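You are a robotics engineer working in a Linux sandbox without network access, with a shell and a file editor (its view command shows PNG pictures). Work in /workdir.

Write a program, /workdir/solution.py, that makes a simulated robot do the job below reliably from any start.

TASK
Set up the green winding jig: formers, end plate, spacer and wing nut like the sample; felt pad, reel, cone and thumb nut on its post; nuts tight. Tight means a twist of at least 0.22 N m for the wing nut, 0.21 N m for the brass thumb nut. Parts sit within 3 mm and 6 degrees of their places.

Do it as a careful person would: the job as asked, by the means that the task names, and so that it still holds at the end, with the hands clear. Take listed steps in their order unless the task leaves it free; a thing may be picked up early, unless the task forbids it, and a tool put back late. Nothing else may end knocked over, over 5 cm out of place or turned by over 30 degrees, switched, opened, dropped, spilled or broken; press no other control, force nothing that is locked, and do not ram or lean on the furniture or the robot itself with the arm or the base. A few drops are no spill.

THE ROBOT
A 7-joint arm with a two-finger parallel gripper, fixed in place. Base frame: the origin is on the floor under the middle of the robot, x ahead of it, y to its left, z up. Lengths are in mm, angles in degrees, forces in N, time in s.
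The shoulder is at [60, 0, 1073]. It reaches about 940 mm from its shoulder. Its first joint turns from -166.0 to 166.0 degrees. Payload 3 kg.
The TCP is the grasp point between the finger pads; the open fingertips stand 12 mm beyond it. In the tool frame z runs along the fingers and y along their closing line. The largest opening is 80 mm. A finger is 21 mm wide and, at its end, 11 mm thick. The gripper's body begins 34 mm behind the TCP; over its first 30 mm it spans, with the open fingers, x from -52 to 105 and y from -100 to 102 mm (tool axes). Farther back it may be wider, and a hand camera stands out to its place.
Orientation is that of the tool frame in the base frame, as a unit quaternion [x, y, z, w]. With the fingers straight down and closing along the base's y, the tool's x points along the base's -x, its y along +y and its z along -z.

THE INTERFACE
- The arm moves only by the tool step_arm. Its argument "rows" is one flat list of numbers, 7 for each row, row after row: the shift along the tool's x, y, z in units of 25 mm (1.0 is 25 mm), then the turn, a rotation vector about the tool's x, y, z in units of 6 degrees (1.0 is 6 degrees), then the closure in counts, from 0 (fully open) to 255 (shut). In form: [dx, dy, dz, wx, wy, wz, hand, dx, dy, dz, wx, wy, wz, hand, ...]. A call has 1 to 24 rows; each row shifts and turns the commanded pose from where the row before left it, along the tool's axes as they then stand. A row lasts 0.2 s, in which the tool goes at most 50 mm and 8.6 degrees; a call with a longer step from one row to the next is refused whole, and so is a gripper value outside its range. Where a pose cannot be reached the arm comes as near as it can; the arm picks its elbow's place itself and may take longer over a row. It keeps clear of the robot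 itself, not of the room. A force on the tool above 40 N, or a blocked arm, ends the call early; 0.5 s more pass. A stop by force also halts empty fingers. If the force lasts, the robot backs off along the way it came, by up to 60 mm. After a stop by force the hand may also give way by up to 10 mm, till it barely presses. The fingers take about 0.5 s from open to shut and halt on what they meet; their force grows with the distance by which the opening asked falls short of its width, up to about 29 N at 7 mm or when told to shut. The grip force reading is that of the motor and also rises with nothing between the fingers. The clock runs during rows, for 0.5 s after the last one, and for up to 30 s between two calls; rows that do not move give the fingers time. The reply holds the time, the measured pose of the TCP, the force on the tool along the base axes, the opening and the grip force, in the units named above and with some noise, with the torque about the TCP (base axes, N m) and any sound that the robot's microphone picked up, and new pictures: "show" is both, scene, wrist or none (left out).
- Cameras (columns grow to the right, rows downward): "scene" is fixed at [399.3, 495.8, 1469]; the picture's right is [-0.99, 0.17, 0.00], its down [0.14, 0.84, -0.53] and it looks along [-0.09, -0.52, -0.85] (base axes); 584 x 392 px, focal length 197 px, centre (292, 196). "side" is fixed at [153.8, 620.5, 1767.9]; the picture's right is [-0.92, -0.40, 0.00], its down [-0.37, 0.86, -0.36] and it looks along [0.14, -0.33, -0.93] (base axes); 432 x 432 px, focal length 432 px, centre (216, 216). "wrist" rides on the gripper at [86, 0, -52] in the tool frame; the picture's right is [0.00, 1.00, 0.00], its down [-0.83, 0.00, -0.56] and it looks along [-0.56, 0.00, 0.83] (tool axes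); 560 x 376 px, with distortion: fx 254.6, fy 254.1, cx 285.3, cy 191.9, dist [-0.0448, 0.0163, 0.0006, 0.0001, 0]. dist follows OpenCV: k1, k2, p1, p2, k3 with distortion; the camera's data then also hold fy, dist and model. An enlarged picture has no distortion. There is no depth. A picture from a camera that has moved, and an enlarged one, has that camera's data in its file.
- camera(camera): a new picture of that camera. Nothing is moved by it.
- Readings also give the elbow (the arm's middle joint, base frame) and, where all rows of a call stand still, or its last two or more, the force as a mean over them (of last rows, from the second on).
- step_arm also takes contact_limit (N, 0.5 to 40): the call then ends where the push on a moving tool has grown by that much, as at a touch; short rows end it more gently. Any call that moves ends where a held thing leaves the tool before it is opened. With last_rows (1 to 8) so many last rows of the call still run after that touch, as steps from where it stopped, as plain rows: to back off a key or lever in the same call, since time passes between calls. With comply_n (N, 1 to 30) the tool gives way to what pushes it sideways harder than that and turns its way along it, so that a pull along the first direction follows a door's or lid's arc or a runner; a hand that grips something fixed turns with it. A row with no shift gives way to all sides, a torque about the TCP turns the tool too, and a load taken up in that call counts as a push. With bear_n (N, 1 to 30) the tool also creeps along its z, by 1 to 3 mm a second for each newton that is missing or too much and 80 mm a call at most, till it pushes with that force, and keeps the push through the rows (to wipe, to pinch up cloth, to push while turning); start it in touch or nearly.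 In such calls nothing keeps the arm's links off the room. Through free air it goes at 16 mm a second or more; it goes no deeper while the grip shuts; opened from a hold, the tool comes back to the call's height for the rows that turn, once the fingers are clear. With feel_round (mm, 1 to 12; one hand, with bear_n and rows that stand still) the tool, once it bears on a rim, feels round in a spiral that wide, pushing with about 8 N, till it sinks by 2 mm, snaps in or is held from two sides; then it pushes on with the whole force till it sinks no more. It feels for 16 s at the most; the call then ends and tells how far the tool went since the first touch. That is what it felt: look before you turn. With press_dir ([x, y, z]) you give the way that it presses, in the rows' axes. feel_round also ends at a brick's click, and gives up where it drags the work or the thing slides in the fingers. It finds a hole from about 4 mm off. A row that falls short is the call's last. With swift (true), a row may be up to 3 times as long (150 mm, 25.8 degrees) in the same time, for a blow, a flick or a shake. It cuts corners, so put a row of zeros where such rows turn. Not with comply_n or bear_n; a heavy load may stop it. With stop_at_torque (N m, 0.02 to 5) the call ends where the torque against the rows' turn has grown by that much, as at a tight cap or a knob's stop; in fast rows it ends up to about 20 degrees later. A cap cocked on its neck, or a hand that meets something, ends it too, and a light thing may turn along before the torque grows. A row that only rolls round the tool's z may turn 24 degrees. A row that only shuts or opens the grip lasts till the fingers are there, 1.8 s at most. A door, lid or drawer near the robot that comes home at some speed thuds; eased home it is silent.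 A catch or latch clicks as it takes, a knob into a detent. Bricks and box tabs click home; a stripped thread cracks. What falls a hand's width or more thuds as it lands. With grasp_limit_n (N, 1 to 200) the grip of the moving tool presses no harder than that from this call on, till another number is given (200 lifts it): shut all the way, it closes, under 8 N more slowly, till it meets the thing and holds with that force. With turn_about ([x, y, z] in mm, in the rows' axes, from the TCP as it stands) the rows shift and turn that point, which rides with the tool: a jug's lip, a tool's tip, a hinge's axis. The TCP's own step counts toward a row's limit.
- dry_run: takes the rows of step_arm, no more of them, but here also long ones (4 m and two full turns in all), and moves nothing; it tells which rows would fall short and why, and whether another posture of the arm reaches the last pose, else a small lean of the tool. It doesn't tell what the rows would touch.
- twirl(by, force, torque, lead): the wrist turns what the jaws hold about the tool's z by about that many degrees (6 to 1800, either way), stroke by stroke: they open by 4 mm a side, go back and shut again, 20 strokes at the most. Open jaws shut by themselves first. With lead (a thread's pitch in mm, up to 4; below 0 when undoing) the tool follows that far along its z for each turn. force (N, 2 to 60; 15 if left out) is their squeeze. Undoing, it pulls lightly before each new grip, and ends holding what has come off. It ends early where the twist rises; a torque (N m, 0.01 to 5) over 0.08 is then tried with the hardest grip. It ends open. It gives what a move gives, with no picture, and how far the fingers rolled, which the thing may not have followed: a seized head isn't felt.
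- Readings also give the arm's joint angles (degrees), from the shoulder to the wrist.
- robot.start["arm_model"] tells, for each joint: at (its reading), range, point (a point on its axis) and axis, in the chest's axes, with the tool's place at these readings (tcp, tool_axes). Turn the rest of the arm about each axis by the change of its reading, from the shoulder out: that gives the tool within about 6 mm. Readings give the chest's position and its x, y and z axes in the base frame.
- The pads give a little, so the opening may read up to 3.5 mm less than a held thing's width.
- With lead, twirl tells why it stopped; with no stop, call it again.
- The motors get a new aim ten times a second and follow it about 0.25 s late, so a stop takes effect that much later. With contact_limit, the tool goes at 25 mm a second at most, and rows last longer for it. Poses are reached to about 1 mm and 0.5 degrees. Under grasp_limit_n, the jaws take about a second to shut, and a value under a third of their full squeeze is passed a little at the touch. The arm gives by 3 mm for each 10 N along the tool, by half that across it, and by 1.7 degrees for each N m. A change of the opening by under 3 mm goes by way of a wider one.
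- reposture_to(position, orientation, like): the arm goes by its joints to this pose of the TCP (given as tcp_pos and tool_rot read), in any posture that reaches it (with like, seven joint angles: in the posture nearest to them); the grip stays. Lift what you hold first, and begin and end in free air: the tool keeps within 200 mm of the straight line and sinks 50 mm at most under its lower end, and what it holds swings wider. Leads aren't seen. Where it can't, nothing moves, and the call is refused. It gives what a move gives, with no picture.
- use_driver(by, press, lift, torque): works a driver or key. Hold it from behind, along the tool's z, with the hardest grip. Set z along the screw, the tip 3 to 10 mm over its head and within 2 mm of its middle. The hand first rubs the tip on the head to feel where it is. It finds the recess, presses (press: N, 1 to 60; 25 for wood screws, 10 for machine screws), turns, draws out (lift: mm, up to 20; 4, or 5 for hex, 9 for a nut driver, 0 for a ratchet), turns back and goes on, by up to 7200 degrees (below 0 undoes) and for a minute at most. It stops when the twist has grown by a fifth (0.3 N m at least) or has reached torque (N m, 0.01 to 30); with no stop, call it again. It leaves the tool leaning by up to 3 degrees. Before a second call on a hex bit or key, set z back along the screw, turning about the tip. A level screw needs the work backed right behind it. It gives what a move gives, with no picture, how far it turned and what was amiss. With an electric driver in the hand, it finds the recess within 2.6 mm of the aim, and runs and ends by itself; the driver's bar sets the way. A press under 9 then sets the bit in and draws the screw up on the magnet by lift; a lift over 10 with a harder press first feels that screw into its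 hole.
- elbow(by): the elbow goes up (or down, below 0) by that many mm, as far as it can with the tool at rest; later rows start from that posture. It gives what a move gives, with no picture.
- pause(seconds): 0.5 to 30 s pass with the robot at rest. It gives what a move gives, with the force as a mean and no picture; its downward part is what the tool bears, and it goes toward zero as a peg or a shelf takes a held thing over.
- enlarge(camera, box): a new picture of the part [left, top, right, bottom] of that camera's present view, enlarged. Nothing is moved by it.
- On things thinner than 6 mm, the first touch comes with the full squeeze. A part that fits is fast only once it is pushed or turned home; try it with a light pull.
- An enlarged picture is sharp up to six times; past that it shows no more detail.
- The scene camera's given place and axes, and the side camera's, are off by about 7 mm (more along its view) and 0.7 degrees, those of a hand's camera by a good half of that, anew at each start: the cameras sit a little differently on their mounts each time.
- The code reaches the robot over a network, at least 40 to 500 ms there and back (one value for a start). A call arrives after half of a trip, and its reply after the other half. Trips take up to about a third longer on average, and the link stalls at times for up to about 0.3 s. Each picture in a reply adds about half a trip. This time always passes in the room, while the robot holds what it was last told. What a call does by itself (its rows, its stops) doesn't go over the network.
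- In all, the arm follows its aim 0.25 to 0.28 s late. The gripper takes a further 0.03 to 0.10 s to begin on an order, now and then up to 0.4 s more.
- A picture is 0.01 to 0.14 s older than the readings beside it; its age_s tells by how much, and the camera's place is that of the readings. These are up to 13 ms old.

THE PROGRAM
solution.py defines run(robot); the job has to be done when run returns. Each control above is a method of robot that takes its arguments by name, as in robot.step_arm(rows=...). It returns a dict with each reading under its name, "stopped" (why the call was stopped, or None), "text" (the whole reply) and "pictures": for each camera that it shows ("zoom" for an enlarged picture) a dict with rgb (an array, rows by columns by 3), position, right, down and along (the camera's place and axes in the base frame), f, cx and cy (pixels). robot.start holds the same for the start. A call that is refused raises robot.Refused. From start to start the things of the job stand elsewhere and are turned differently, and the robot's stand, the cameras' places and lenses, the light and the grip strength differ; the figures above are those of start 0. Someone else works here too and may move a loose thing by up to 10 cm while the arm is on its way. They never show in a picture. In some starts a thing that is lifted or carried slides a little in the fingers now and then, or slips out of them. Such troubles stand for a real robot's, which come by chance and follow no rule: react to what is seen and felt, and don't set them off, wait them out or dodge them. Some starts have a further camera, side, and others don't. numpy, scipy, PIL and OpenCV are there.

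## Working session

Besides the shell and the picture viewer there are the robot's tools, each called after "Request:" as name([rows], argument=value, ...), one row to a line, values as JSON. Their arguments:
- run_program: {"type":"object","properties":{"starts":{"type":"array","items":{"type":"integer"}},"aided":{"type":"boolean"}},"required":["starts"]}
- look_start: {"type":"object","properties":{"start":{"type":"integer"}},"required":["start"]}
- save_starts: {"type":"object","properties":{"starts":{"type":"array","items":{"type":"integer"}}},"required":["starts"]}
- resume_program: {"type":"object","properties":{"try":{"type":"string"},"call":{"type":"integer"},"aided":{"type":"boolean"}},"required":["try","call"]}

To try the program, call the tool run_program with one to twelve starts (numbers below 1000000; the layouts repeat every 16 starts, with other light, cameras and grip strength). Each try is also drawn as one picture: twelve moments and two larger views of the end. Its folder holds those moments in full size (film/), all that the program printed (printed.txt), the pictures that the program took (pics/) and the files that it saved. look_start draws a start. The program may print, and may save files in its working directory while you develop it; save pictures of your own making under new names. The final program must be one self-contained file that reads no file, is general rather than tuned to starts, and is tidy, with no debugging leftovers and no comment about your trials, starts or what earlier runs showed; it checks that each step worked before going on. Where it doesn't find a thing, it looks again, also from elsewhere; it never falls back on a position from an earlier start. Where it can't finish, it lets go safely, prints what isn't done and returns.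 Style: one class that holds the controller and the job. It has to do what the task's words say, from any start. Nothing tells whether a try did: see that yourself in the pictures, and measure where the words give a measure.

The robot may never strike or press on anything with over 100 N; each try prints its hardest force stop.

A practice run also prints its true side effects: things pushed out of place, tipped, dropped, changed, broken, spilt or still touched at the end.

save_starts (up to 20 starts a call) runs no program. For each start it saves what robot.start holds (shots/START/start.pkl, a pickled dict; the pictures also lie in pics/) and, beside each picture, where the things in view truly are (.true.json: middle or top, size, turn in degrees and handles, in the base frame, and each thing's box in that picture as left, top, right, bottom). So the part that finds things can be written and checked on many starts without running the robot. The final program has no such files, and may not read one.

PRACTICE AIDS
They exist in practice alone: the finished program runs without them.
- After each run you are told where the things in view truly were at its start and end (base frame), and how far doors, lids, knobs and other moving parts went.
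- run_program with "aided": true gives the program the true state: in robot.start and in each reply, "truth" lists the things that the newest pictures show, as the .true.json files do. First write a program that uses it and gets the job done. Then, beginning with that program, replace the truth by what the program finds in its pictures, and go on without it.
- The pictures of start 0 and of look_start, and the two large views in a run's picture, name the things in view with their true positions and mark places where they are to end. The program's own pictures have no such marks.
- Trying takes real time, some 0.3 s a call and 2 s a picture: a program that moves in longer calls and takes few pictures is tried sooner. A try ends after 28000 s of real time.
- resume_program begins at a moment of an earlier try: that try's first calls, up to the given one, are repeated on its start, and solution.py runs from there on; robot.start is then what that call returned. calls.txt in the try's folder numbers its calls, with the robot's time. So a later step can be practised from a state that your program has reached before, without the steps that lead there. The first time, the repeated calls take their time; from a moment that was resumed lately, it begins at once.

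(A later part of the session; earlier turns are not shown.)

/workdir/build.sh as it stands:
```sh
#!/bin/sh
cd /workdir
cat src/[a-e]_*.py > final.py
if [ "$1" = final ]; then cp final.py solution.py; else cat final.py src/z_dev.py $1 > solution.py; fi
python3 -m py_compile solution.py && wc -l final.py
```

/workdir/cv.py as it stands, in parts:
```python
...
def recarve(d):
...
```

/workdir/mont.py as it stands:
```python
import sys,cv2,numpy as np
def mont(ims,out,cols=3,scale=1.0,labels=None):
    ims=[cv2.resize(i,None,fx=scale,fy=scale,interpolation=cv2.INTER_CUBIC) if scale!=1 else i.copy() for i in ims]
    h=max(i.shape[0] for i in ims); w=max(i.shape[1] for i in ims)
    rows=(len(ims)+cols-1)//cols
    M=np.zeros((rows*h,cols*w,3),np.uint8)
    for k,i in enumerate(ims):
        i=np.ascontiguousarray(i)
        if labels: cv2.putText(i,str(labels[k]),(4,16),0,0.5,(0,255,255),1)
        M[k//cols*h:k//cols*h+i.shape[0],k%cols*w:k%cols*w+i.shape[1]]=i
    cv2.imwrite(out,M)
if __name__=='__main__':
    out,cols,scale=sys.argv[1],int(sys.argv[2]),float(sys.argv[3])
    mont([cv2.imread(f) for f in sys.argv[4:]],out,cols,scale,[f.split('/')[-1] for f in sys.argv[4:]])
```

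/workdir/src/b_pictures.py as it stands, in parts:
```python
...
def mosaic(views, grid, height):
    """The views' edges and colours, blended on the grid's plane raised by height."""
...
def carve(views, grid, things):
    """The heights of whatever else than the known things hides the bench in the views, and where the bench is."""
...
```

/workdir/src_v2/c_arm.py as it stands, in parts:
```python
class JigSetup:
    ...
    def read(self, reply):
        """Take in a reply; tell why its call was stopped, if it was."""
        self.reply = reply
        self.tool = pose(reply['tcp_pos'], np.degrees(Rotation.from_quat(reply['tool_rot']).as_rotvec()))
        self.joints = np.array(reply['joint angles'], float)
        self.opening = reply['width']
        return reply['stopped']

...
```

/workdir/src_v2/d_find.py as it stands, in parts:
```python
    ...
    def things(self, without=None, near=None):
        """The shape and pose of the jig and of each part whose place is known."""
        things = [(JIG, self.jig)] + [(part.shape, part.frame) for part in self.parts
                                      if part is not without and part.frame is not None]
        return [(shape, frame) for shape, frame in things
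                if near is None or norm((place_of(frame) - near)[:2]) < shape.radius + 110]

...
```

```bash
cd /workdir && cat src/d_find.py
```

```text
    # ------------------------------------------------------------ finding things

    def rough_jig_poses(self):
        """Places where the jig may be: from the first pictures, then from a look round with the hand camera."""
        home = self.tool
        for picture in self.robot.start['pictures'].values():
            yield spot_jig(make_view(picture))
        for bearing in (45, 85, 0, -45, -85):
            if self.swing(pose(SHOULDER, bearing * Z) @ pose(-SHOULDER) @ home):
                yield recognise_jig(self.picture())

    def find_jig(self):
        """Find the jig, and measure the camera's mount on it; give the pictures of the bench, or None."""
        for rough in self.rough_jig_poses():
            above = [] if rough is None else self.view_from_above([place_of(rough)], 380)
            self.jig = recognise_jig(above[0]) if above else None
            if self.jig is None:
                continue
            stations = [(-90, -15), (-5, 0), (-5, 45), (-180, 0), (100, -10), (100, 45)]
            around = self.view_round(moved(self.jig, 50 * Z), 115, stations, len(stations))
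            views = above + self.survey()
            solved = solve_mount(self.jig, around + views)
            if solved:
                self.jig, self.mount = solved
                self.bench = self.jig[2, 3]
                self.grid = make_grid(self.jig @ pose((-160, -110, 0)), (800, 420), 1.5)
                self.white = bench_colour(views, self.grid)
                self.clutter = np.zeros(self.grid.size[::-1], np.float32)
                return [self.corrected(view) for view in views]
        return None

    def map_bench(self, views):
        """Find the missing parts in pictures of the whole bench, and the heights of the other things on it."""
        self.search([part for part in self.parts if part.frame is None], views, self.grid)
        coarse = make_grid(self.jig @ pose((-160, -110, 0)), (400, 210), 3)
        self.clutter, self.worktop = (cv2.resize(layer, self.grid.size, interpolation=cv2.INTER_NEAREST)
                                      for layer in carve(views, coarse, self.things()))

    def things(self, without=None, near=None):
        """The shape and pose of the jig and of each part whose place is known."""
        things = [(JIG, self.jig)] + [(part.shape, part.frame) for part in self.parts
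                                      if part is not without and part.frame is not None]
        return [(shape, frame) for shape, frame in things
                if near is None or norm((place_of(frame) - near)[:2]) < shape.radius + 110]

    def is_vacant(self, place):
        """Whether a place is within reach, and no known part has its middle there."""
        return norm((place - SHOULDER)[:2]) < 920 and all(
            norm((place_of(frame) - place)[:2]) > 12 for shape, frame in self.things() if shape is not JIG)

    def is_possible(self, part, frame):
        """Whether the part could lie so without reaching into the bench or the known things."""
        points = moved(frame, part.shape.points)
        inside = np.zeros(len(points), bool)
        for shape, other in self.things(part, near=place_of(frame)):
            own = moved(inv(other), points)
            inside |= hidden(shape, own, own, slack=1.5)
        return inside.mean() < .15 and points[:, 2].min() > self.bench - 3

    def search(self, parts, views, grid):
        """Find the parts in the views, with a closer look at those that don't plainly lie flat on the bench."""
        plans, leads = {}, []
        for part in parts:
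            height = min((9, 15, 44), key=lambda level: abs(level - part.face))
            if height not in plans:
                plans[height] = mosaic(views, grid, height)
            places = [guess for guess in likely_places(part, plans[height]) if self.is_vacant(place_of(guess))][:6]
            for guess in places:
                nearest = sorted(views, key=lambda view: norm((place_of(view.frame) - place_of(guess))[:2]))[:3]
                found = fit(part.shape, guess, nearest, LEVEL, screens=self.things(near=place_of(guess)))
                if found.support > .72 and self.is_possible(part, found.frame) and has_colour(part, found.frame, nearest):
                    part.frame = squared(part, found.frame)
                    break
            else:
                leads += [(rank, part, place_of(guess)) for rank, guess in enumerate(places)]
        for _, part, place in sorted(leads, key=lambda lead: lead[0]):
            if part.frame is None and self.is_vacant(place):
                self.examine(part, place)

    def examine(self, part, place, reach=16):
        """Look closely from three sides for the part, lying in any way near the place or a little above it."""
        middle, radius = place + part.shape.middle, part.shape.radius
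        stations = [(-90, 45), (-90, -8), (0, 40), (-135, -15), (135, -15), (0, 25), (-170, 0), (90, 20), (-45, 10)]
        stations = np.add(stations, (40 * (self.surveys % 3 - 1), 0))
        views = self.view_round(middle + 12 * Z, radius + reach + 16, stations, 3)
        if len(views) < 2:
            return False
        screens, cell, fits = self.things(part, near=place), max(radius / 25, .9), []
        for tilts in ([0], range(18, 91, 18)) if part.reversible else ([0], [180], range(18, 180, 18)):
            guesses = sweep(part.shape, views, [pose(middle) @ attitude for attitude in attitudes(part, tilts)],
                            reach, np.arange(-2, 60, 2 * cell), cell, keep=3 + 2 * len(tilts))
            fits += [fit(part.shape, guess, views, FREE, np.geomspace(max(radius / 7, 2.5), .8, 6), screens)
                     for guess in guesses]
            best = max(fits, key=lambda found: (self.is_possible(part, found.frame), found.evidence))
            if best.support > .8 and best.evidence > 2 * radius:
                break
        flat = pose((*moved(best.frame, part.shape.middle)[:2], self.bench), yaw_of(best.frame) * Z)
        flat = fit(part.shape, flat, views, LEVEL, screens=screens)
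        best = flat if flat.evidence > .8 * best.evidence else best
        supports = sorted(fit(part.shape, best.frame, [view], FIXED, (.8,), screens).support for view in views)
        if (supports[-2] > .55 and best.evidence > 2 * radius and self.is_possible(part, best.frame)
                and has_colour(part, best.frame, views)):
            part.frame = squared(part, best.frame)
            lowest = moved(part.frame, part.shape.corners)[:, 2].min() - self.bench
            part.frame = raised(part.frame, -lowest * (lowest < 2))
        return part.frame is not None

    def look_again(self, part, guesses, reach):
        """Fit the part near one of the guessed poses to a close picture from where the hand is; with that picture."""
        middles = np.array([moved(guess, part.shape.middle) for guess in guesses])
        views = [self.picture(middles.mean(0), part.shape.radius + 12 + np.ptp(middles[:, 2]) / 3)]
        screens = self.things(part, near=middles[0])
        guesses = sweep(part.shape, views, guesses, reach, cell=.8, screens=screens, keep=2)
        return best_fit(part.shape, guesses, views, LEVEL if part.period else SLIDING, screens), views[0]

    def look_at_pin(self, part):
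        """Draw the open hand up from the part on its pin, and measure how high the part is from the slanting view."""
        seat = place_of(self.seat_of(part))
        self.follow([raised(self.aim, HOVER)], pace=15)
        yaws = range(0, 180, 10) if part.stroke and part.period else [90]
        guesses = [raised(self.seat_of(part, yaw), height) for yaw in yaws for height in range(0, 15, 2)]
        seen, view = self.look_again(part, guesses, reach=3)
        eye = place_of(view.frame)
        ray = moved(seen.frame, part.shape.middle) - eye
        part.frame = pose(ray * ((seat - eye)[:2] @ ray[:2] / (ray[:2] @ ray[:2]) - 1)) @ seen.frame
        if seen.support < .55 or self.height_on_pin(part) is None:
            self.lose(part, seat)

    def height_on_pin(self, part):
        """How far above its seat the part is; None if it isn't on its pin."""
        *aside, height = moved(inv(self.seat_of(part)), moved(part.frame, part.grip * Z)) - part.grip * Z
        return height if norm(aside) < 4 and tilt_of(part.frame) < 20 and height > -6 else None

    def lose(self, part, place):
        part.frame, part.last_place = None, place

    def examine_stacks(self, part, stacks):
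        """Look for the part on top of the stacks, hanging higher on their pins, and on the jig's base round them."""
        for stack in stacks:
            pin = stack[0].pin
            top = next((other.seat for other in stack if not other.mounted), pin.tip)
            for height, reach in ((top - 16, 34), (BASE_HEIGHT, 60), (top + 40, 34)):
                if part.frame is None and height < pin.tip:
                    self.examine(part, moved(self.jig, (pin.x, 0, height)), reach)

    def find(self, part):
        """Look for a part round where it was last, then all over the bench and on the stacks."""
        if part.last_place is not None:
            spot = np.append(part.last_place[:2], self.bench)
            self.examine_stacks(part, [stack for stack in self.stacks
                                       if norm((place_of(self.seat_of(stack[0])) - spot)[:2]) < 70])
            spots = [spot + moved(spin(turn * Z), 90 * X) for turn in range(0, 360, 90)]
            views = part.frame is None and self.view_from_above(spots)
            if views:
                self.search([part], views, make_grid(pose(spot), (240, 240), 1.5))
        for _ in range(2):
            if part.frame is None:
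                self.map_bench(self.survey())
                self.examine_stacks(part, self.stacks)
        return part.frame is not None

    # ------------------------------------------------------------ room for the hand

    def seat_of(self, part, yaw=90):
        """The part's pose when it is mounted."""
        return self.jig @ pose((part.pin.x, 0, part.seat), yaw * Z)

    def relief(self, things):
        """The heights of the clutter and of these things over the bench."""
        heights = self.clutter.copy()
        for shape, frame in things:
            for solid in shape.solids:
                corners = moved(frame, np.vstack(solid))
                layer = cover(np.zeros_like(heights), cells(self.grid, corners), corners[:, 2].max() - self.bench)
                heights = np.maximum(heights, layer)
        return heights

    def hills(self, heights):
        """For each cell and each of the margins, the height that keeps that margin from the relief."""
        heights = np.where(heights > 0, heights + np.float32(self.bench), np.float32(0))
        sizes = 2 * np.round(MARGINS / self.grid.cell).astype(int) + 1
        return np.dstack([cv2.dilate(heights, cv2.getStructuringElement(cv2.MORPH_ELLIPSE, (size, size)))
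                          for size in sizes]) + MARGINS.astype(np.float32)

    def shortfall(self, hills, points):
        """For each of the margins, how far the points would have to rise to keep it."""
        columns, rows = np.clip(np.round(cells(self.grid, points)).astype(int), 0, np.subtract(self.grid.size, 1)).T
        return (hills[rows, columns] - points[:, 2:]).max(0)

    def crowding(self, hills, tool, opening):
        """A cost for how near the fingers and the hand's body come to things: 0 if far, over 25 if into them."""
        cost = 0
        for points, wish in ((moved(tool, finger_skin(round(opening))), 1), (body_of(tool), 2)):
            shortfall = self.shortfall(hills, points)
            kept = MARGINS[shortfall < 0] / wish
            cost += 12 / (kept.max() + 1) - 12 / (MARGINS[-1] / wish + 1) if len(kept) else 25 + shortfall[0] / 5
        return cost

    def hover_over(self, hills, tool, opening):
        """The pose above the tool's from which the camera looks well down, and the way has to be felt."""
        points = np.vstack([moved(tool, finger_skin(round(opening))), body_of(tool)])
        return backed(tool, max(HOVER, HOVER - 1.5 * lean_of(tool), self.shortfall(hills, points)[-2]))

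    def grasps(self, part):
        """The ways to take the part where it lies, each with a cost for its drawbacks."""
        level = tilt_of(part.frame) < 1
        floor = part.frame[2, 3] + part.tip_height if level else self.bench + 1.5
        for turn in part.turns:
            skew = wrapped(turn, 90) if part.period else 0
            aligned = part.frame @ pointing_down((0, 0, 0), turn)
            roll = abs(aligned[2, 1])
            if roll > .6:
                continue
            for lean, slide in product((0, 10, -10, 20, -20, 30, *LEAN_LIMITS, 48, 56), part.slides):
                pitch = wrapped(lean - lean_of(aligned))
                tool = part.frame @ pointing_down(part.grip * Z, turn, pitch) @ pose((slide, 0, -4 * (not level)))
                tips = moved(tool, oblong(-10.5, 10.5, -part.width / 2 - 15, part.width / 2 + 15, FINGERTIP))
                tool = raised(tool, max(0, floor - tips[:, 2].min()))
                inside = moved(inv(tool) @ part.frame, part.shape.points)
                inside = inside[(np.abs(inside[:, 0]) < 11) & (inside[:, 2] < FINGERTIP)]
                if len(inside) < 10:
                    continue
                hold = inv(tool) @ part.frame @ spin(skew * Z)
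                cost = (abs(slide) / 8 + abs(skew) / 8 + abs(lean) / 40 + abs(pitch) / 40 + 10 * roll
                        + abs(pitch - np.clip(pitch, *LEAN_LIMITS)) / 8 + 4 * (not self.is_mountable(part, hold)))
                x, _, z = moved(hold, np.outer(np.linspace(2 * part.grip - part.face, part.face, 5), Z)).T
                cost += 2.5 * max(0, 4.5 - np.minimum(10.5 + part.flat - np.abs(x), FINGERTIP - z).max())
                cost += 20 * sum(norm(place_of(change)) < 20 and norm(rotation_of(change)) < 20
                                 for change in (inv(tool) @ failed for failed in part.failed_grasps))
                span = 2 * np.abs(inside[:, 1]).max()
                for gap, extra in ((7, 0), (3.5, 1.5)):
                    yield Record(tool=tool, hold=hold, span=span, opening=min(span + 2 * gap, 80), cost=cost + extra)

    def plan_grasp(self, part, hills):
        """The best way to take the part that the arm can reach; or None."""
        best = None
        for grasp in sorted(self.grasps(part), key=lambda grasp: grasp.cost):
            if best and grasp.cost >= best.cost:
                break
            grasp.cost += self.crowding(hills, grasp.tool, grasp.opening)
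            if (not best or grasp.cost < best.cost) and self.reaches(grasp.tool):
                best = grasp
        return best

    @staticmethod
    def is_mountable(part, hold):
        """Whether a part with this pose in the tool frame can go onto its pin as it is held."""
        tool = inv(hold)
        aslant, aside = 180 - tilt_of(tool), norm(place_of(tool)[:2])
        deep = tool[2, 3] - FINGERTIP < part.tip_height - 2.5
        if part.stroke:
            crosswise = part.period and abs(wrapped(yaw_of(tool), 180)) > 25
            return aslant < 6 and aside < 3 and not (deep or crosswise)
        return aslant < 9 and not deep

    def with_mounted(self, parts, without):
        """The things as they stand now, and these parts as they will sit once mounted."""
        return self.things(without) + [(part.shape, self.seat_of(part)) for part in parts]

    def route(self, start, end, radius):
        """The corners of a way from start to end that keeps a load of this radius over bare bench where it can."""
        size = int(2 * radius / self.grid.cell)
        risk = np.minimum(self.relief(self.things()), 100) + np.float32(60) * (self.worktop == 0)
        risk = cv2.dilate(risk, cv2.getStructuringElement(cv2.MORPH_ELLIPSE, (size, size)))
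        risk = 1 + cv2.GaussianBlur(risk, (0, 0), 15 / self.grid.cell) / 4
        stops = moved(self.jig, list(product(range(-560, 200, 40), range(-260, 0, 40), [0])))
        stops = np.vstack([start, end, stops[np.abs(norm((stops - SHOULDER)[:, :2], axis=1) - 570) < 220]])
        legs = (stops - stops[:, None]) * (1, 1, 0)
        ways = stops[:, None, None] + np.linspace(0, 1, 40)[:, None] * legs[:, :, None]
        costs = norm(legs, axis=2) * sample(risk, cells(self.grid, ways)).mean(2) + 40
        corners, before = [1], dijkstra(costs, indices=0, return_predecessors=True)[1]
        while corners[-1]:
            corners.append(before[corners[-1]])
        return stops[corners[::-1]]

    def free_spots(self, part):
        """Places on the bench where the part can be put down and taken again, the best first."""
        heights = self.relief(self.with_mounted(self.parts, part)) + (self.worktop == 0)
        room, headroom = (self.grid.cell * cv2.distanceTransform((heights <= limit).astype(np.uint8), cv2.DIST_L2, 3)
                          for limit in (0, 40))
        rows, columns = np.indices(heights.shape)
        own = moved(inv(self.jig) @ self.grid.matrix, np.dstack([columns, rows, 0 * rows]))[::4, ::4]
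        spots, room, headroom = moved(self.jig, own), room[::4, ::4], headroom[::4, ::4]
        score = (np.minimum(room - part.shape.radius, 45) + np.minimum(headroom, 140) / 2
                 - np.maximum(np.abs(norm((spots - SHOULDER)[..., :2], axis=2) - 560) - 140, 0) / 2
                 - norm((spots - place_of(self.tool))[..., :2], axis=2) / 20)
        score[(room < part.shape.radius + 10) | (own[..., 1] > 30) | (own[..., 0] < -550)] = -np.inf
        peaks = np.argwhere((score == ndimage.maximum_filter(score, 9)) & np.isfinite(score))
        return spots[tuple(peaks[np.argsort(-score[tuple(peaks.T)])[:8]].T)]
```

```bash
cd /workdir && cat src/e_handle.py; cat cv.py sm.py
```

```text
    # ------------------------------------------------------------ handling parts

    def pick_up(self, part):
        """Take the part from where it lies, after a last look at it; tell if it is in the hand."""
        hills = self.hills(self.relief(self.things(part)))
        grasp = self.plan_grasp(part, hills)
        if not grasp:
            return False
        part.failed_grasps.append(grasp.tool)
        if not self.approach(self.hover_over(hills, grasp.tool, grasp.opening), grasp.opening):
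            return False
        seen, _ = self.look_again(part, [part.frame], reach=6)
        if seen.support < .5:
            self.lose(part, place_of(part.frame))
            return False
        target, part.frame = seen.frame @ inv(part.frame) @ grasp.tool, seen.frame
        if self.follow([backed(target, norm(place_of(self.aim) - place_of(grasp.tool)))]) or self.lower(target) > 2.5:
            return False
        self.set_jaws(0)
        self.lose(part, place_of(part.frame))
        if not part.width - 5 < self.opening < grasp.span + 3:
            self.set_jaws(grasp.opening)
            return False
        part.failed_grasps.pop()
        self.held = Record(part=part, hold=grasp.hold, width=self.opening)
        return True

    def approach(self, hover, opening):
        """Come down from above to the pose, with the jaws this wide; tell if that went through."""
        if not self.swing(hover):
            return False
        self.set_jaws(opening)
        return not self.follow([hover])

    def still_holds(self):
        """Whether the held part is still between the fingers; if not, it is looked for next under the hand."""
        if self.held and (self.opening < self.held.part.width - 6 or 'left the tool' in str(self.reply['stopped'])):
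            self.lose(self.held.part, place_of(self.tool))
            self.held = None
            self.rise()
        return self.held is not None

    def carry(self, target, hills):
        """Take the held part to above the target, clear of everything on the way; tell if it got there."""
        start, part = self.aim, self.held.part
        corners = self.route(place_of(start), place_of(target), part.shape.radius)
        lengths = np.append(0, np.cumsum(norm(np.diff(corners, axis=0)[:, :2], axis=1) + 1))
        turn = (wrapped(bearing_of(place_of(target) - SHOULDER) - bearing_of(place_of(start) - SHOULDER))
                + self.joints[6] - self.posture(target)[6])
        turn += wrapped(yaw_of(target) - yaw_of(start) - turn)
        rest = rotation_of(inv(spin(turn * Z) @ start) @ target)
        shares = np.linspace(0, 1, int(max(lengths[-1] / 28, (abs(turn) + norm(rest)) / 7.5)) + 2)
        places = interpolate.interp1d(lengths / lengths[-1], corners, axis=0)(shares)
        path = [pose(place, share * turn * Z) @ spin(rotation_of(start)) @ spin(share * rest)
                for place, share in zip(places, shares)]
        load = np.vstack([finger_skin(round(self.opening)), moved(self.held.hold, part.shape.points)])
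        needed = np.maximum(self.bench + 75, [
            tool[2, 3] + self.shortfall(hills, np.vstack([moved(tool, load), body_of(tool)]))[-1] for tool in path])
        heights = np.minimum(np.maximum.accumulate(needed), np.maximum.accumulate(needed[::-1])[::-1])
        heights = ndimage.maximum_filter(heights, 3)
        stopped = self.follow([raised(tool, height - tool[2, 3]) for tool, height in zip(path, heights)], pace=40)
        return self.still_holds() and not stopped

    def measure_hold(self):
        """Measure the held part's pose in the hand; tell if it shows there."""
        part, upright = self.held.part, spin(180 * X)
        frame = upright @ self.held.hold
        view = self.picture(moved(self.tool @ self.held.hold, part.shape.middle), part.shape.radius + 10)
        view.frame = upright @ inv(self.tool) @ view.frame
        pivot, fits = pose(moved(frame, part.grip * Z)), []
        for pitches, freedom in (([0], (5, 5, 5, .001, .001, .001)), (range(-48, 49, 6), (5, 5, 5, .5, 20, .5))):
            guesses = [pivot @ spin(pitch * Y) @ inv(pivot) @ frame for pitch in pitches]
            guesses = sweep(part.shape, [view], guesses, 9, np.arange(-9, 5.), cell=.6, keep=3)
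            fits.append(best_fit(part.shape, guesses + [frame], [view], freedom))
        best = fits[1] if fits[1].support > fits[0].support + .08 else fits[0]
        if best.support > .45:
            self.held.hold = upright @ best.frame
        return best.support > .45

    def let_go(self):
        self.set_jaws(self.held.width + 14)
        self.held = None

    def set_down(self):
        """Put the held part down, as upright as the hand can, on a free spot; then see how it lies."""
        part, hold = self.held.part, self.held.hold
        hills = self.hills(self.relief(self.things()))
        lean = np.clip(lean_of(inv(hold)), *LEAN_LIMITS)
        points = np.vstack([moved(hold, part.shape.corners), finger_skin(round(self.opening))])
        for spot in self.free_spots(part):
            options = []
            for turn in range(-180, 180, 20):
                tool = pointing_down((0, 0, 0), yaw_of(self.tool) + turn, lean)
                middle, lowest = moved(tool @ hold, part.shape.middle), moved(tool, points)[:, 2].min()
                tool = pose(spot - (*middle[:2], lowest - .5)) @ tool
                options.append((self.crowding(hills, tool, self.opening + 14) + abs(turn) / 180, tool))
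            tool = next((tool for cost, tool in sorted(options, key=lambda option: option[0])
                         if cost < 8 and self.reaches(tool)), None)
            if tool is not None:
                break
        else:
            tool, spot = self.tool, np.append(place_of(self.tool)[:2], self.bench)
            tool = raised(tool, self.bench - moved(tool, points)[:, 2].min())
        if self.carry(tool, hills):
            self.follow([self.hover_over(hills, tool, self.opening)])
        if self.still_holds():
            self.lower(raised(tool, self.bench - moved(tool, points)[:, 2].min() + .5))
            self.let_go()
            self.lose(part, spot)
            self.examine(part, spot)

    def yaw_for_pin(self, part):
        """The held part's yaw on the jig that leaves the hand most room as it goes down the pin; or None."""
        if part.stroke:
            return self.wrist_room(part)[0] - yaw_of(self.jig) - yaw_of(inv(self.held.hold))
        heights = self.relief(self.things())
        axis = np.round(cells(self.grid, place_of(self.seat_of(part)))).astype(int).tolist()
        hills = self.hills(cv2.circle(heights, axis, int(45 / self.grid.cell), 0, cv2.FILLED))
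        options = []
        for yaw in (90, 270) if part.period else range(0, 360, 10):
            tool = self.deepest(part, yaw)
            joints = self.posture(tool)
            if joints is not None:
                detour = abs(joints[6] - self.joints[6]) / 300
                options.append((self.crowding(hills, tool, self.opening + 14) + detour, yaw))
        return min(options)[1] if options else None

    def deepest(self, part, yaw):
        """The tool's pose with the held part on its seat or in the thread's start, or the palm just over the pin."""
        tool = self.seat_of(part, yaw) @ inv(self.held.hold)
        if part.stroke:
            return raised(tool, part.pin.tip - NUT_ENTRY - part.seat)
        return raised(tool, max(0, self.bench + part.pin.tip - PALM + 2 - tool[2, 3]))

    def put_on_pin(self):
        """Carry the held part to its pin and slide it down, or start it on the thread; tell if it is on."""
        part = self.held.part
        yaw = self.yaw_for_pin(part)
        if yaw is None:
            return False
        above = raised(self.seat_of(part, yaw), part.pin.tip + 5 - part.seat)
        if not self.carry(above @ inv(self.held.hold), self.hills(self.relief(self.things()))):
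            return False
        for _ in range(3):
            if not (self.still_holds() and self.measure_hold() and self.is_mountable(part, self.held.hold)):
                break
            start = above @ inv(self.held.hold)
            if not self.follow([start], pace=10) and self.slide_on(part, self.deepest(part, yaw)):
                return True
            if self.still_holds():
                self.follow([raised(self.aim, start[2, 3] + 15 - self.aim[2, 3])], pace=15)
        return False

    def slide_on(self, part, target):
        """Go down the pin to the target, feeling for the way where the part catches; tell if it got there."""
        push, width, tolerance = (6, 2, 1.5) if part.stroke else (8, 3, 3.5)
        left, before = self.lower(target), np.inf
        while self.still_holds() and tolerance < left < before - 1:
            self.send([self.row()] * 4, bear_n=push, feel_round=width)
            left, before = self.tool[2, 3] - target[2, 3], left
        if not self.held or left > tolerance:
            return False
        if part.stroke:
            self.roll(self.wrist_room(part)[1], bear_n=3)
        elif before < np.inf:
            self.follow([raised(target, left + 1)])
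        return True

    def install(self, part):
        """Get the part to its seat, each time going on from how it is seen to lie; tell if it sits there."""
        for _ in range(14):
            if part.frame is None and not self.find(part):
                break
            height = self.height_on_pin(part)
            if height is not None and height < part.leeway:
                part.frame, part.mounted = part.frame if part.stroke else self.seat_of(part), True
                break
            if height is not None and part.stroke and height < part.pin.tip - part.seat:
                self.run_down(part, height)
            elif self.pick_up(part):
                if self.is_mountable(part, self.held.hold) and self.put_on_pin():
                    self.let_go()
                    self.look_at_pin(part)
                elif self.still_holds():
                    self.set_down()
        return part.mounted

    # ------------------------------------------------------------ the nuts

    def wrist_room(self, nut):
        """The tool's first yaw and the length for strokes that keep off the spindle and the wrist's stops."""
        low, high = self.chain.range[6]
        outward = bearing_of(place_of(self.seat_of(nut)) - SHOULDER) + 180 - (low + high) / 2
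        middle = wrapped(outward - yaw_of(self.jig) - 180) if nut.pin is POST else -25
        first, last = np.clip([middle - nut.stroke / 2, middle + nut.stroke / 2], *np.array([low - high, high - low]) / 2.25)
        return outward - first, last - first

    def roll(self, degrees, lead=0, pace=23, **options):
        """Turn the hand about its own axis, above 0 to tighten, while it goes down by lead; tell if a twist ended it."""
        count = int(abs(degrees) / pace) + 1
        return 'torque' in str(self.send([self.row(lead / count * Z, degrees / count * Z)] * count, **options))

    def grip_nut(self, nut):
        """Take hold of the nut on its pin, square to any wings; tell if it is between the fingers."""
        yaw, _ = self.wrist_room(nut)
        yaw -= (yaw - yaw_of(nut.frame)) % nut.period if nut.period else 0
        height = max(self.height_on_pin(nut), 0) + nut.tip_height + FINGERTIP
        grip = pointing_down(place_of(self.seat_of(nut)) + height * Z, yaw)
        if not self.approach(raised(grip, 30), 2 * nut.shape.radius + 10) or self.lower(grip) > 2.5:
            return False
        self.set_jaws(0)
        return abs(self.opening - nut.width) < 5

    def grip_again(self, nut):
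        """Open the jaws, turn back toward the start of a stroke as far as any wings allow, and shut them."""
        turned = self.turned(nut)
        self.set_jaws(2 * nut.shape.radius + 10)
        self.roll(-nut.period * ((turned + 20) // nut.period) if nut.period else -turned)
        self.set_jaws(0)

    def turned(self, nut):
        """How far the hand has come in its stroke."""
        return (self.wrist_room(nut)[0] - yaw_of(self.aim) + 45) % 360 - 45

    def turn_on(self, nut, way):
        """Screw the gripped nut on by this many mm, stroke by stroke; tell if it met its seat before that."""
        _, stroke = self.wrist_room(nut)
        lowest = self.seat_of(nut)[2, 3] + nut.tip_height + FINGERTIP
        left = 360 * way / THREAD_PITCH
        while left > 0:
            if self.turned(nut) > stroke - 10:
                self.grip_again(nut)
            degrees = min(stroke - self.turned(nut), left)
            if self.roll(degrees, np.clip(self.aim[2, 3] - lowest, 0, THREAD_PITCH * degrees / 360), stop_at_torque=.15):
                return True
            left -= degrees
        return False

    def leave_nut(self, nut):
        self.set_jaws(2 * nut.shape.radius + 10)
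        self.look_at_pin(nut)

    def run_down(self, nut, height):
        """Screw the nut from this height down to just above its seat."""
        if self.grip_nut(nut):
            self.turn_on(nut, height - 1.3)
        self.leave_nut(nut)

    def twist_tight(self, nut):
        """Turn the seated nut slowly to well past tight; where the pads slip before that, feel if it is tight."""
        for share in (1.7, 1.7, 1.2):
            self.grip_again(nut)
            if self.roll(100, pace=2.2, stop_at_torque=share * nut.twist):
                return True
        return False

    def tighten(self, nut):
        """Screw the nut home and twist it; tell if it was felt to be tight and is seen on its seat."""
        for _ in range(3):
            if not self.install(nut):
                break
            tight = self.grip_nut(nut) and self.turn_on(nut, 5) and self.twist_tight(nut)
            self.leave_nut(nut)
            nut.mounted = False
            if tight and self.install(nut):
                return True
        return False

    # ------------------------------------------------------------ the job

    def is_in_the_way(self, part):
        """Whether the part leans or lies on something, or will be hemmed in by the time that it is needed."""
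        if tilt_of(part.frame) > 1 or part.frame[2, 3] > self.bench + 3:
            return True
        now, later = (self.plan_grasp(part, self.hills(self.relief(self.with_mounted(parts, part))))
                      for parts in ([], self.parts[:self.parts.index(part)]))
        return now and (not later or later.cost > now.cost + 3)

    def clear_the_way(self):
        """Move the parts that are in the way to free spots, the highest first."""
        known = [part for part in self.parts[1:] if part.frame is not None]
        for part in sorted(known, key=lambda part: -moved(part.frame, part.shape.middle)[2]):
            for _ in range(4):
                if (part.frame is None and not self.find(part)) or not self.is_in_the_way(part):
                    break
                if self.pick_up(part):
                    self.set_down()

    def work(self):
        """Do the job as far as it goes, and strike what is done off the list."""
        views = self.find_jig()
        if views:
            self.map_bench(views)
            self.clear_the_way()
            for stack in self.stacks:
                for part in takewhile(self.install, stack):
                    self.to_do.remove(f'mounting the {part.name}')
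            for *_, nut in self.stacks:
                if nut.mounted and self.tighten(nut):
                    self.to_do.remove(f'tightening the {nut.name}')

    def run(self):
        try:
            self.work()
        except self.robot.Refused as refusal:
            print('The robot refused a move:', refusal)
            if self.held:
                self.set_down()
        self.set_jaws(80)
        self.rise()
        print('Not done: ' + '; '.join(self.to_do) if self.to_do else 'The jig is set up and both nuts are tight.')


def run(robot):
    JigSetup(robot).run()
# carve again offline
exec(open('/workdir/job.py').read())
import re
def recarve(d):
    j=job_from(first_state(d)); L=open(d+'/log.txt').read()
    a=L.index('> survey'); m=re.search(r'< survey \[view(\d+).*\.\.(\d+)\]',L[a:]); views=[]
    for n in range(int(m[1]),int(m[1])+int(m[2])):
        v=load('%s/v%03d.pkl'%(d,n))['view']; v.frame=v.frame@j.mount; v.rgb=v.rgb/j.white; views.append(v)
    coarse = make_grid(j.jig @ pose((-160, -110, 0)), (400, 210), 3)
    s=-mosaic(views,coarse,0).edges.real.mean(1)[158:]; k=s.argmax(); t=s.copy(); t[max(0,k-3):k+4]=0
    print(d[-11:],'edge y',(158+k-105)*3-110,'%.2f next %.2f'%(s[k],t.max()),flush=True)
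    return j,views,coarse
if __name__=='__main__':
    for d in sys.argv[1:]: recarve(d)
# compact story of a run
import re,sys
for d in sys.argv[1:]:
    out=[]; last=0; cur=''
    for l in open(d+'/log.txt'):
        w=l.split()
        if not w: continue
        if w[0]=='>' and w[1] in('install','tighten'): out.append('\n ' *0+('|' if w[1]=='install' else '||T ')+''.join(x[:5] for x in w[2:]))
        if w[0]=='>' and w[1]=='clear_the_way': out.append('|clear')
        if w[0]=='>' and w[1]=='pick_up': cur=''.join(x[:5] for x in w[2:])
        if w[0]=='<' and w[1] in('pick_up','put_on_pin','find','examine','slide_on','measure_hold','grip_nut','tighten'):
            if w[1]=='examine': out.append('x' if w[2]=='True' else 'X')
            elif w[1]=='pick_up': out.append(('p' if w[2]=='True' else 'PICKFAIL')+('(%s)'%cur if '|clear' in out and not any(o[0]=='|' for o in out[out.index('|clear')+1:]) else ''))
            elif w[1]=='find' or w[2]!='True': out.append(w[1]+('' if w[2]=='True' else '-FAIL'))
        if w[0]=='<' and w[1] in('set_down','survey','run_down'): out.append(w[1])
        if w[0]=='STOPTEXT':
            if 'left the tool' in l: out.append('DROP')
            elif 'passed its limit' in l or 'blocked' in l: out.append('FORCE')
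        if w[0][0]=='#' and 'feel_round' in l: out.append('f')
        if 'REFUSED' in l: out.append('REFUSED')
        if w[0]=='END': out.append(' '.join(w))
    print(d.split('_')[-1],' '.join(out))
```

```bash
cd /workdir && ./build.sh && cat job.py off.py | head -80; cat > mapv.py <<'EOF'
exec(open('/workdir/cv.py').read().replace("__name__=='__main__'","False"))
tiles=[]
for d in sys.argv[1:]:
    j,views,coarse=recarve(d)
    h,b=carve(views,coarse,j.things())
    m=np.clip(mosaic(views,coarse,0).rgb*200,0,255).astype(np.uint8)
    c=cv2.applyColorMap(np.clip(h*1.5,0,255).astype(np.uint8),cv2.COLORMAP_JET); c[b==0]//=3
    tiles.append(np.hstack([m[...,::-1],c])[::-1])
rows=[np.hstack(tiles[i:i+2]) for i in range(0,len(tiles)-1,2)]
cv2.imwrite('tmp/maps.png',np.vstack(rows))
EOF
python3 mapv.py runs/030_start* 
```

```text
1404 final.py
# offline JigSetup from a state pickle
exec(open('/workdir/off.py').read())
exec(''.join(open(f).read() for f in sorted(glob.glob('/workdir/src/[cde]_*.py'))))
def job_from(path):
    j=JigSetup.__new__(JigSetup); vars(j).update(pickle.load(open(path,'rb'))); return j
def first_state(d): return sorted(glob.glob(d+'/state_*.pkl'),key=lambda p:int(p.split('_')[-1][:-4]))[0]
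def map_image(j):
    im=cv2.applyColorMap(np.clip(j.clutter*1.7,0,255).astype(np.uint8),cv2.COLORMAP_JET); im[j.clutter==0]=200; im[j.worktop==0]=90
    for sh,fr in j.things():
        for so in sh.solids: cv2.polylines(im,[cv2.convexHull(cells(j.grid,moved(fr,np.vstack(so))).astype(np.int32))],True,(0,0,0))
    return im[::-1]
import os; os.environ['OMP_NUM_THREADS']='1'
import pickle, glob, sys, time
for _f in sorted(glob.glob('/workdir/src/[ab]_*.py')): exec(open(_f).read())
from mont import mont
def fat(o):
    if isinstance(o, dict) and 'VIEW' in o:
        rgb=o['rgb'].astype(np.float32)
        return Record(rgb=rgb, tone=cv2.GaussianBlur(16*np.sqrt(rgb+8),(0,0),.7), lens=o['lens'], frame=o['frame'], clear=o['clear'].astype(np.float32))
    if isinstance(o, dict): return {k: fat(v) for k,v in o.items()}
    if isinstance(o, list): return [fat(v) for v in o]
    return o
def load(p): return fat(pickle.load(open(p,'rb')))
def rundir(s): return '/workdir/runs/%s_start%d'%('022' if s<8 else '023', s)
def draw(view, items, scale=1, mount=np.eye(4), screens=()):
    im=np.ascontiguousarray(np.clip(view.rgb,0,255).astype(np.uint8)[:,:,::-1])
    if scale!=1: im=cv2.resize(im,None,fx=scale,fy=scale,interpolation=cv2.INTER_CUBIC)
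    cam=view.frame@mount
    for shape,frame,*c in items:
        p,_=outline(shape,frame,place_of(cam),screens)
        for u in (pixels(view.lens,cam,moved(frame,p))+.5)*scale-.5:
            if np.abs(u).max()<5000: cv2.circle(im,tuple(int(round(k*16)) for k in u),8,c[0] if c else (0,0,255),-1,cv2.LINE_AA,4)
    return im
def fm(o): return '<%.1f %.1f %.1f y%.2f t%.2f>'%(*o[:3,3],yaw_of(o),tilt_of(o))
np.set_printoptions(precision=2,suppress=True,linewidth=160)
NAMES={'spacer':'aluminium spacer','felt pad':'red felt pad','reel':'copper reel','cone':'black cone','thumb nut':'brass thumb nut'}
def survey(s):
    S=load(rundir(s)+'/survey.pkl'); j,m=pickle.load(open('/workdir/tmp/cal%d.pkl'%s,'rb'))
    for v in S['views']+S['pins']+sum(S['close'].values(),[]): v.frame=v.frame@inv(S['mount'])@m
    S['jig']=pose(place_of(j),yaw_of(j)*Z); S['mount']=m
    return Record(**S)
def true_of(S,part): return S.truth.get(NAMES.get(part.name,part.name))
ALL=[s for s in range(16) if s!=12]
def bench_white(views,grid):
    cols=np.vstack([rectify(v,v.rgb,grid)[::4,::4][rectify(v,v.clear,grid)[::4,::4]>.99] for v in views])
    l=cols.sum(1)
    return np.median(cols[l>np.median(l)],0)
def balanced(s):
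    S=survey(s); S.grid=make_grid(S.jig@pose((-160,-110,0)),(800,420),1.5); w=bench_white(S.views,S.grid)
    for v in S.views+sum(S.close.values(),[]): v.rgb=v.rgb/w
    return S
030_start33 edge y 100 0.85 next 0.22
030_start35 edge y 100 0.86 next 0.26
030_start37 edge y 100 0.78 next 0.16
030_start38 edge y 100 0.85 next 0.27
030_start39 edge y 100 0.86 next 0.24
030_start40 edge y 100 0.85 next 0.34
030_start43 edge y 100 0.86 next 0.26
030_start44 edge y 100 0.86 next 0.19
```

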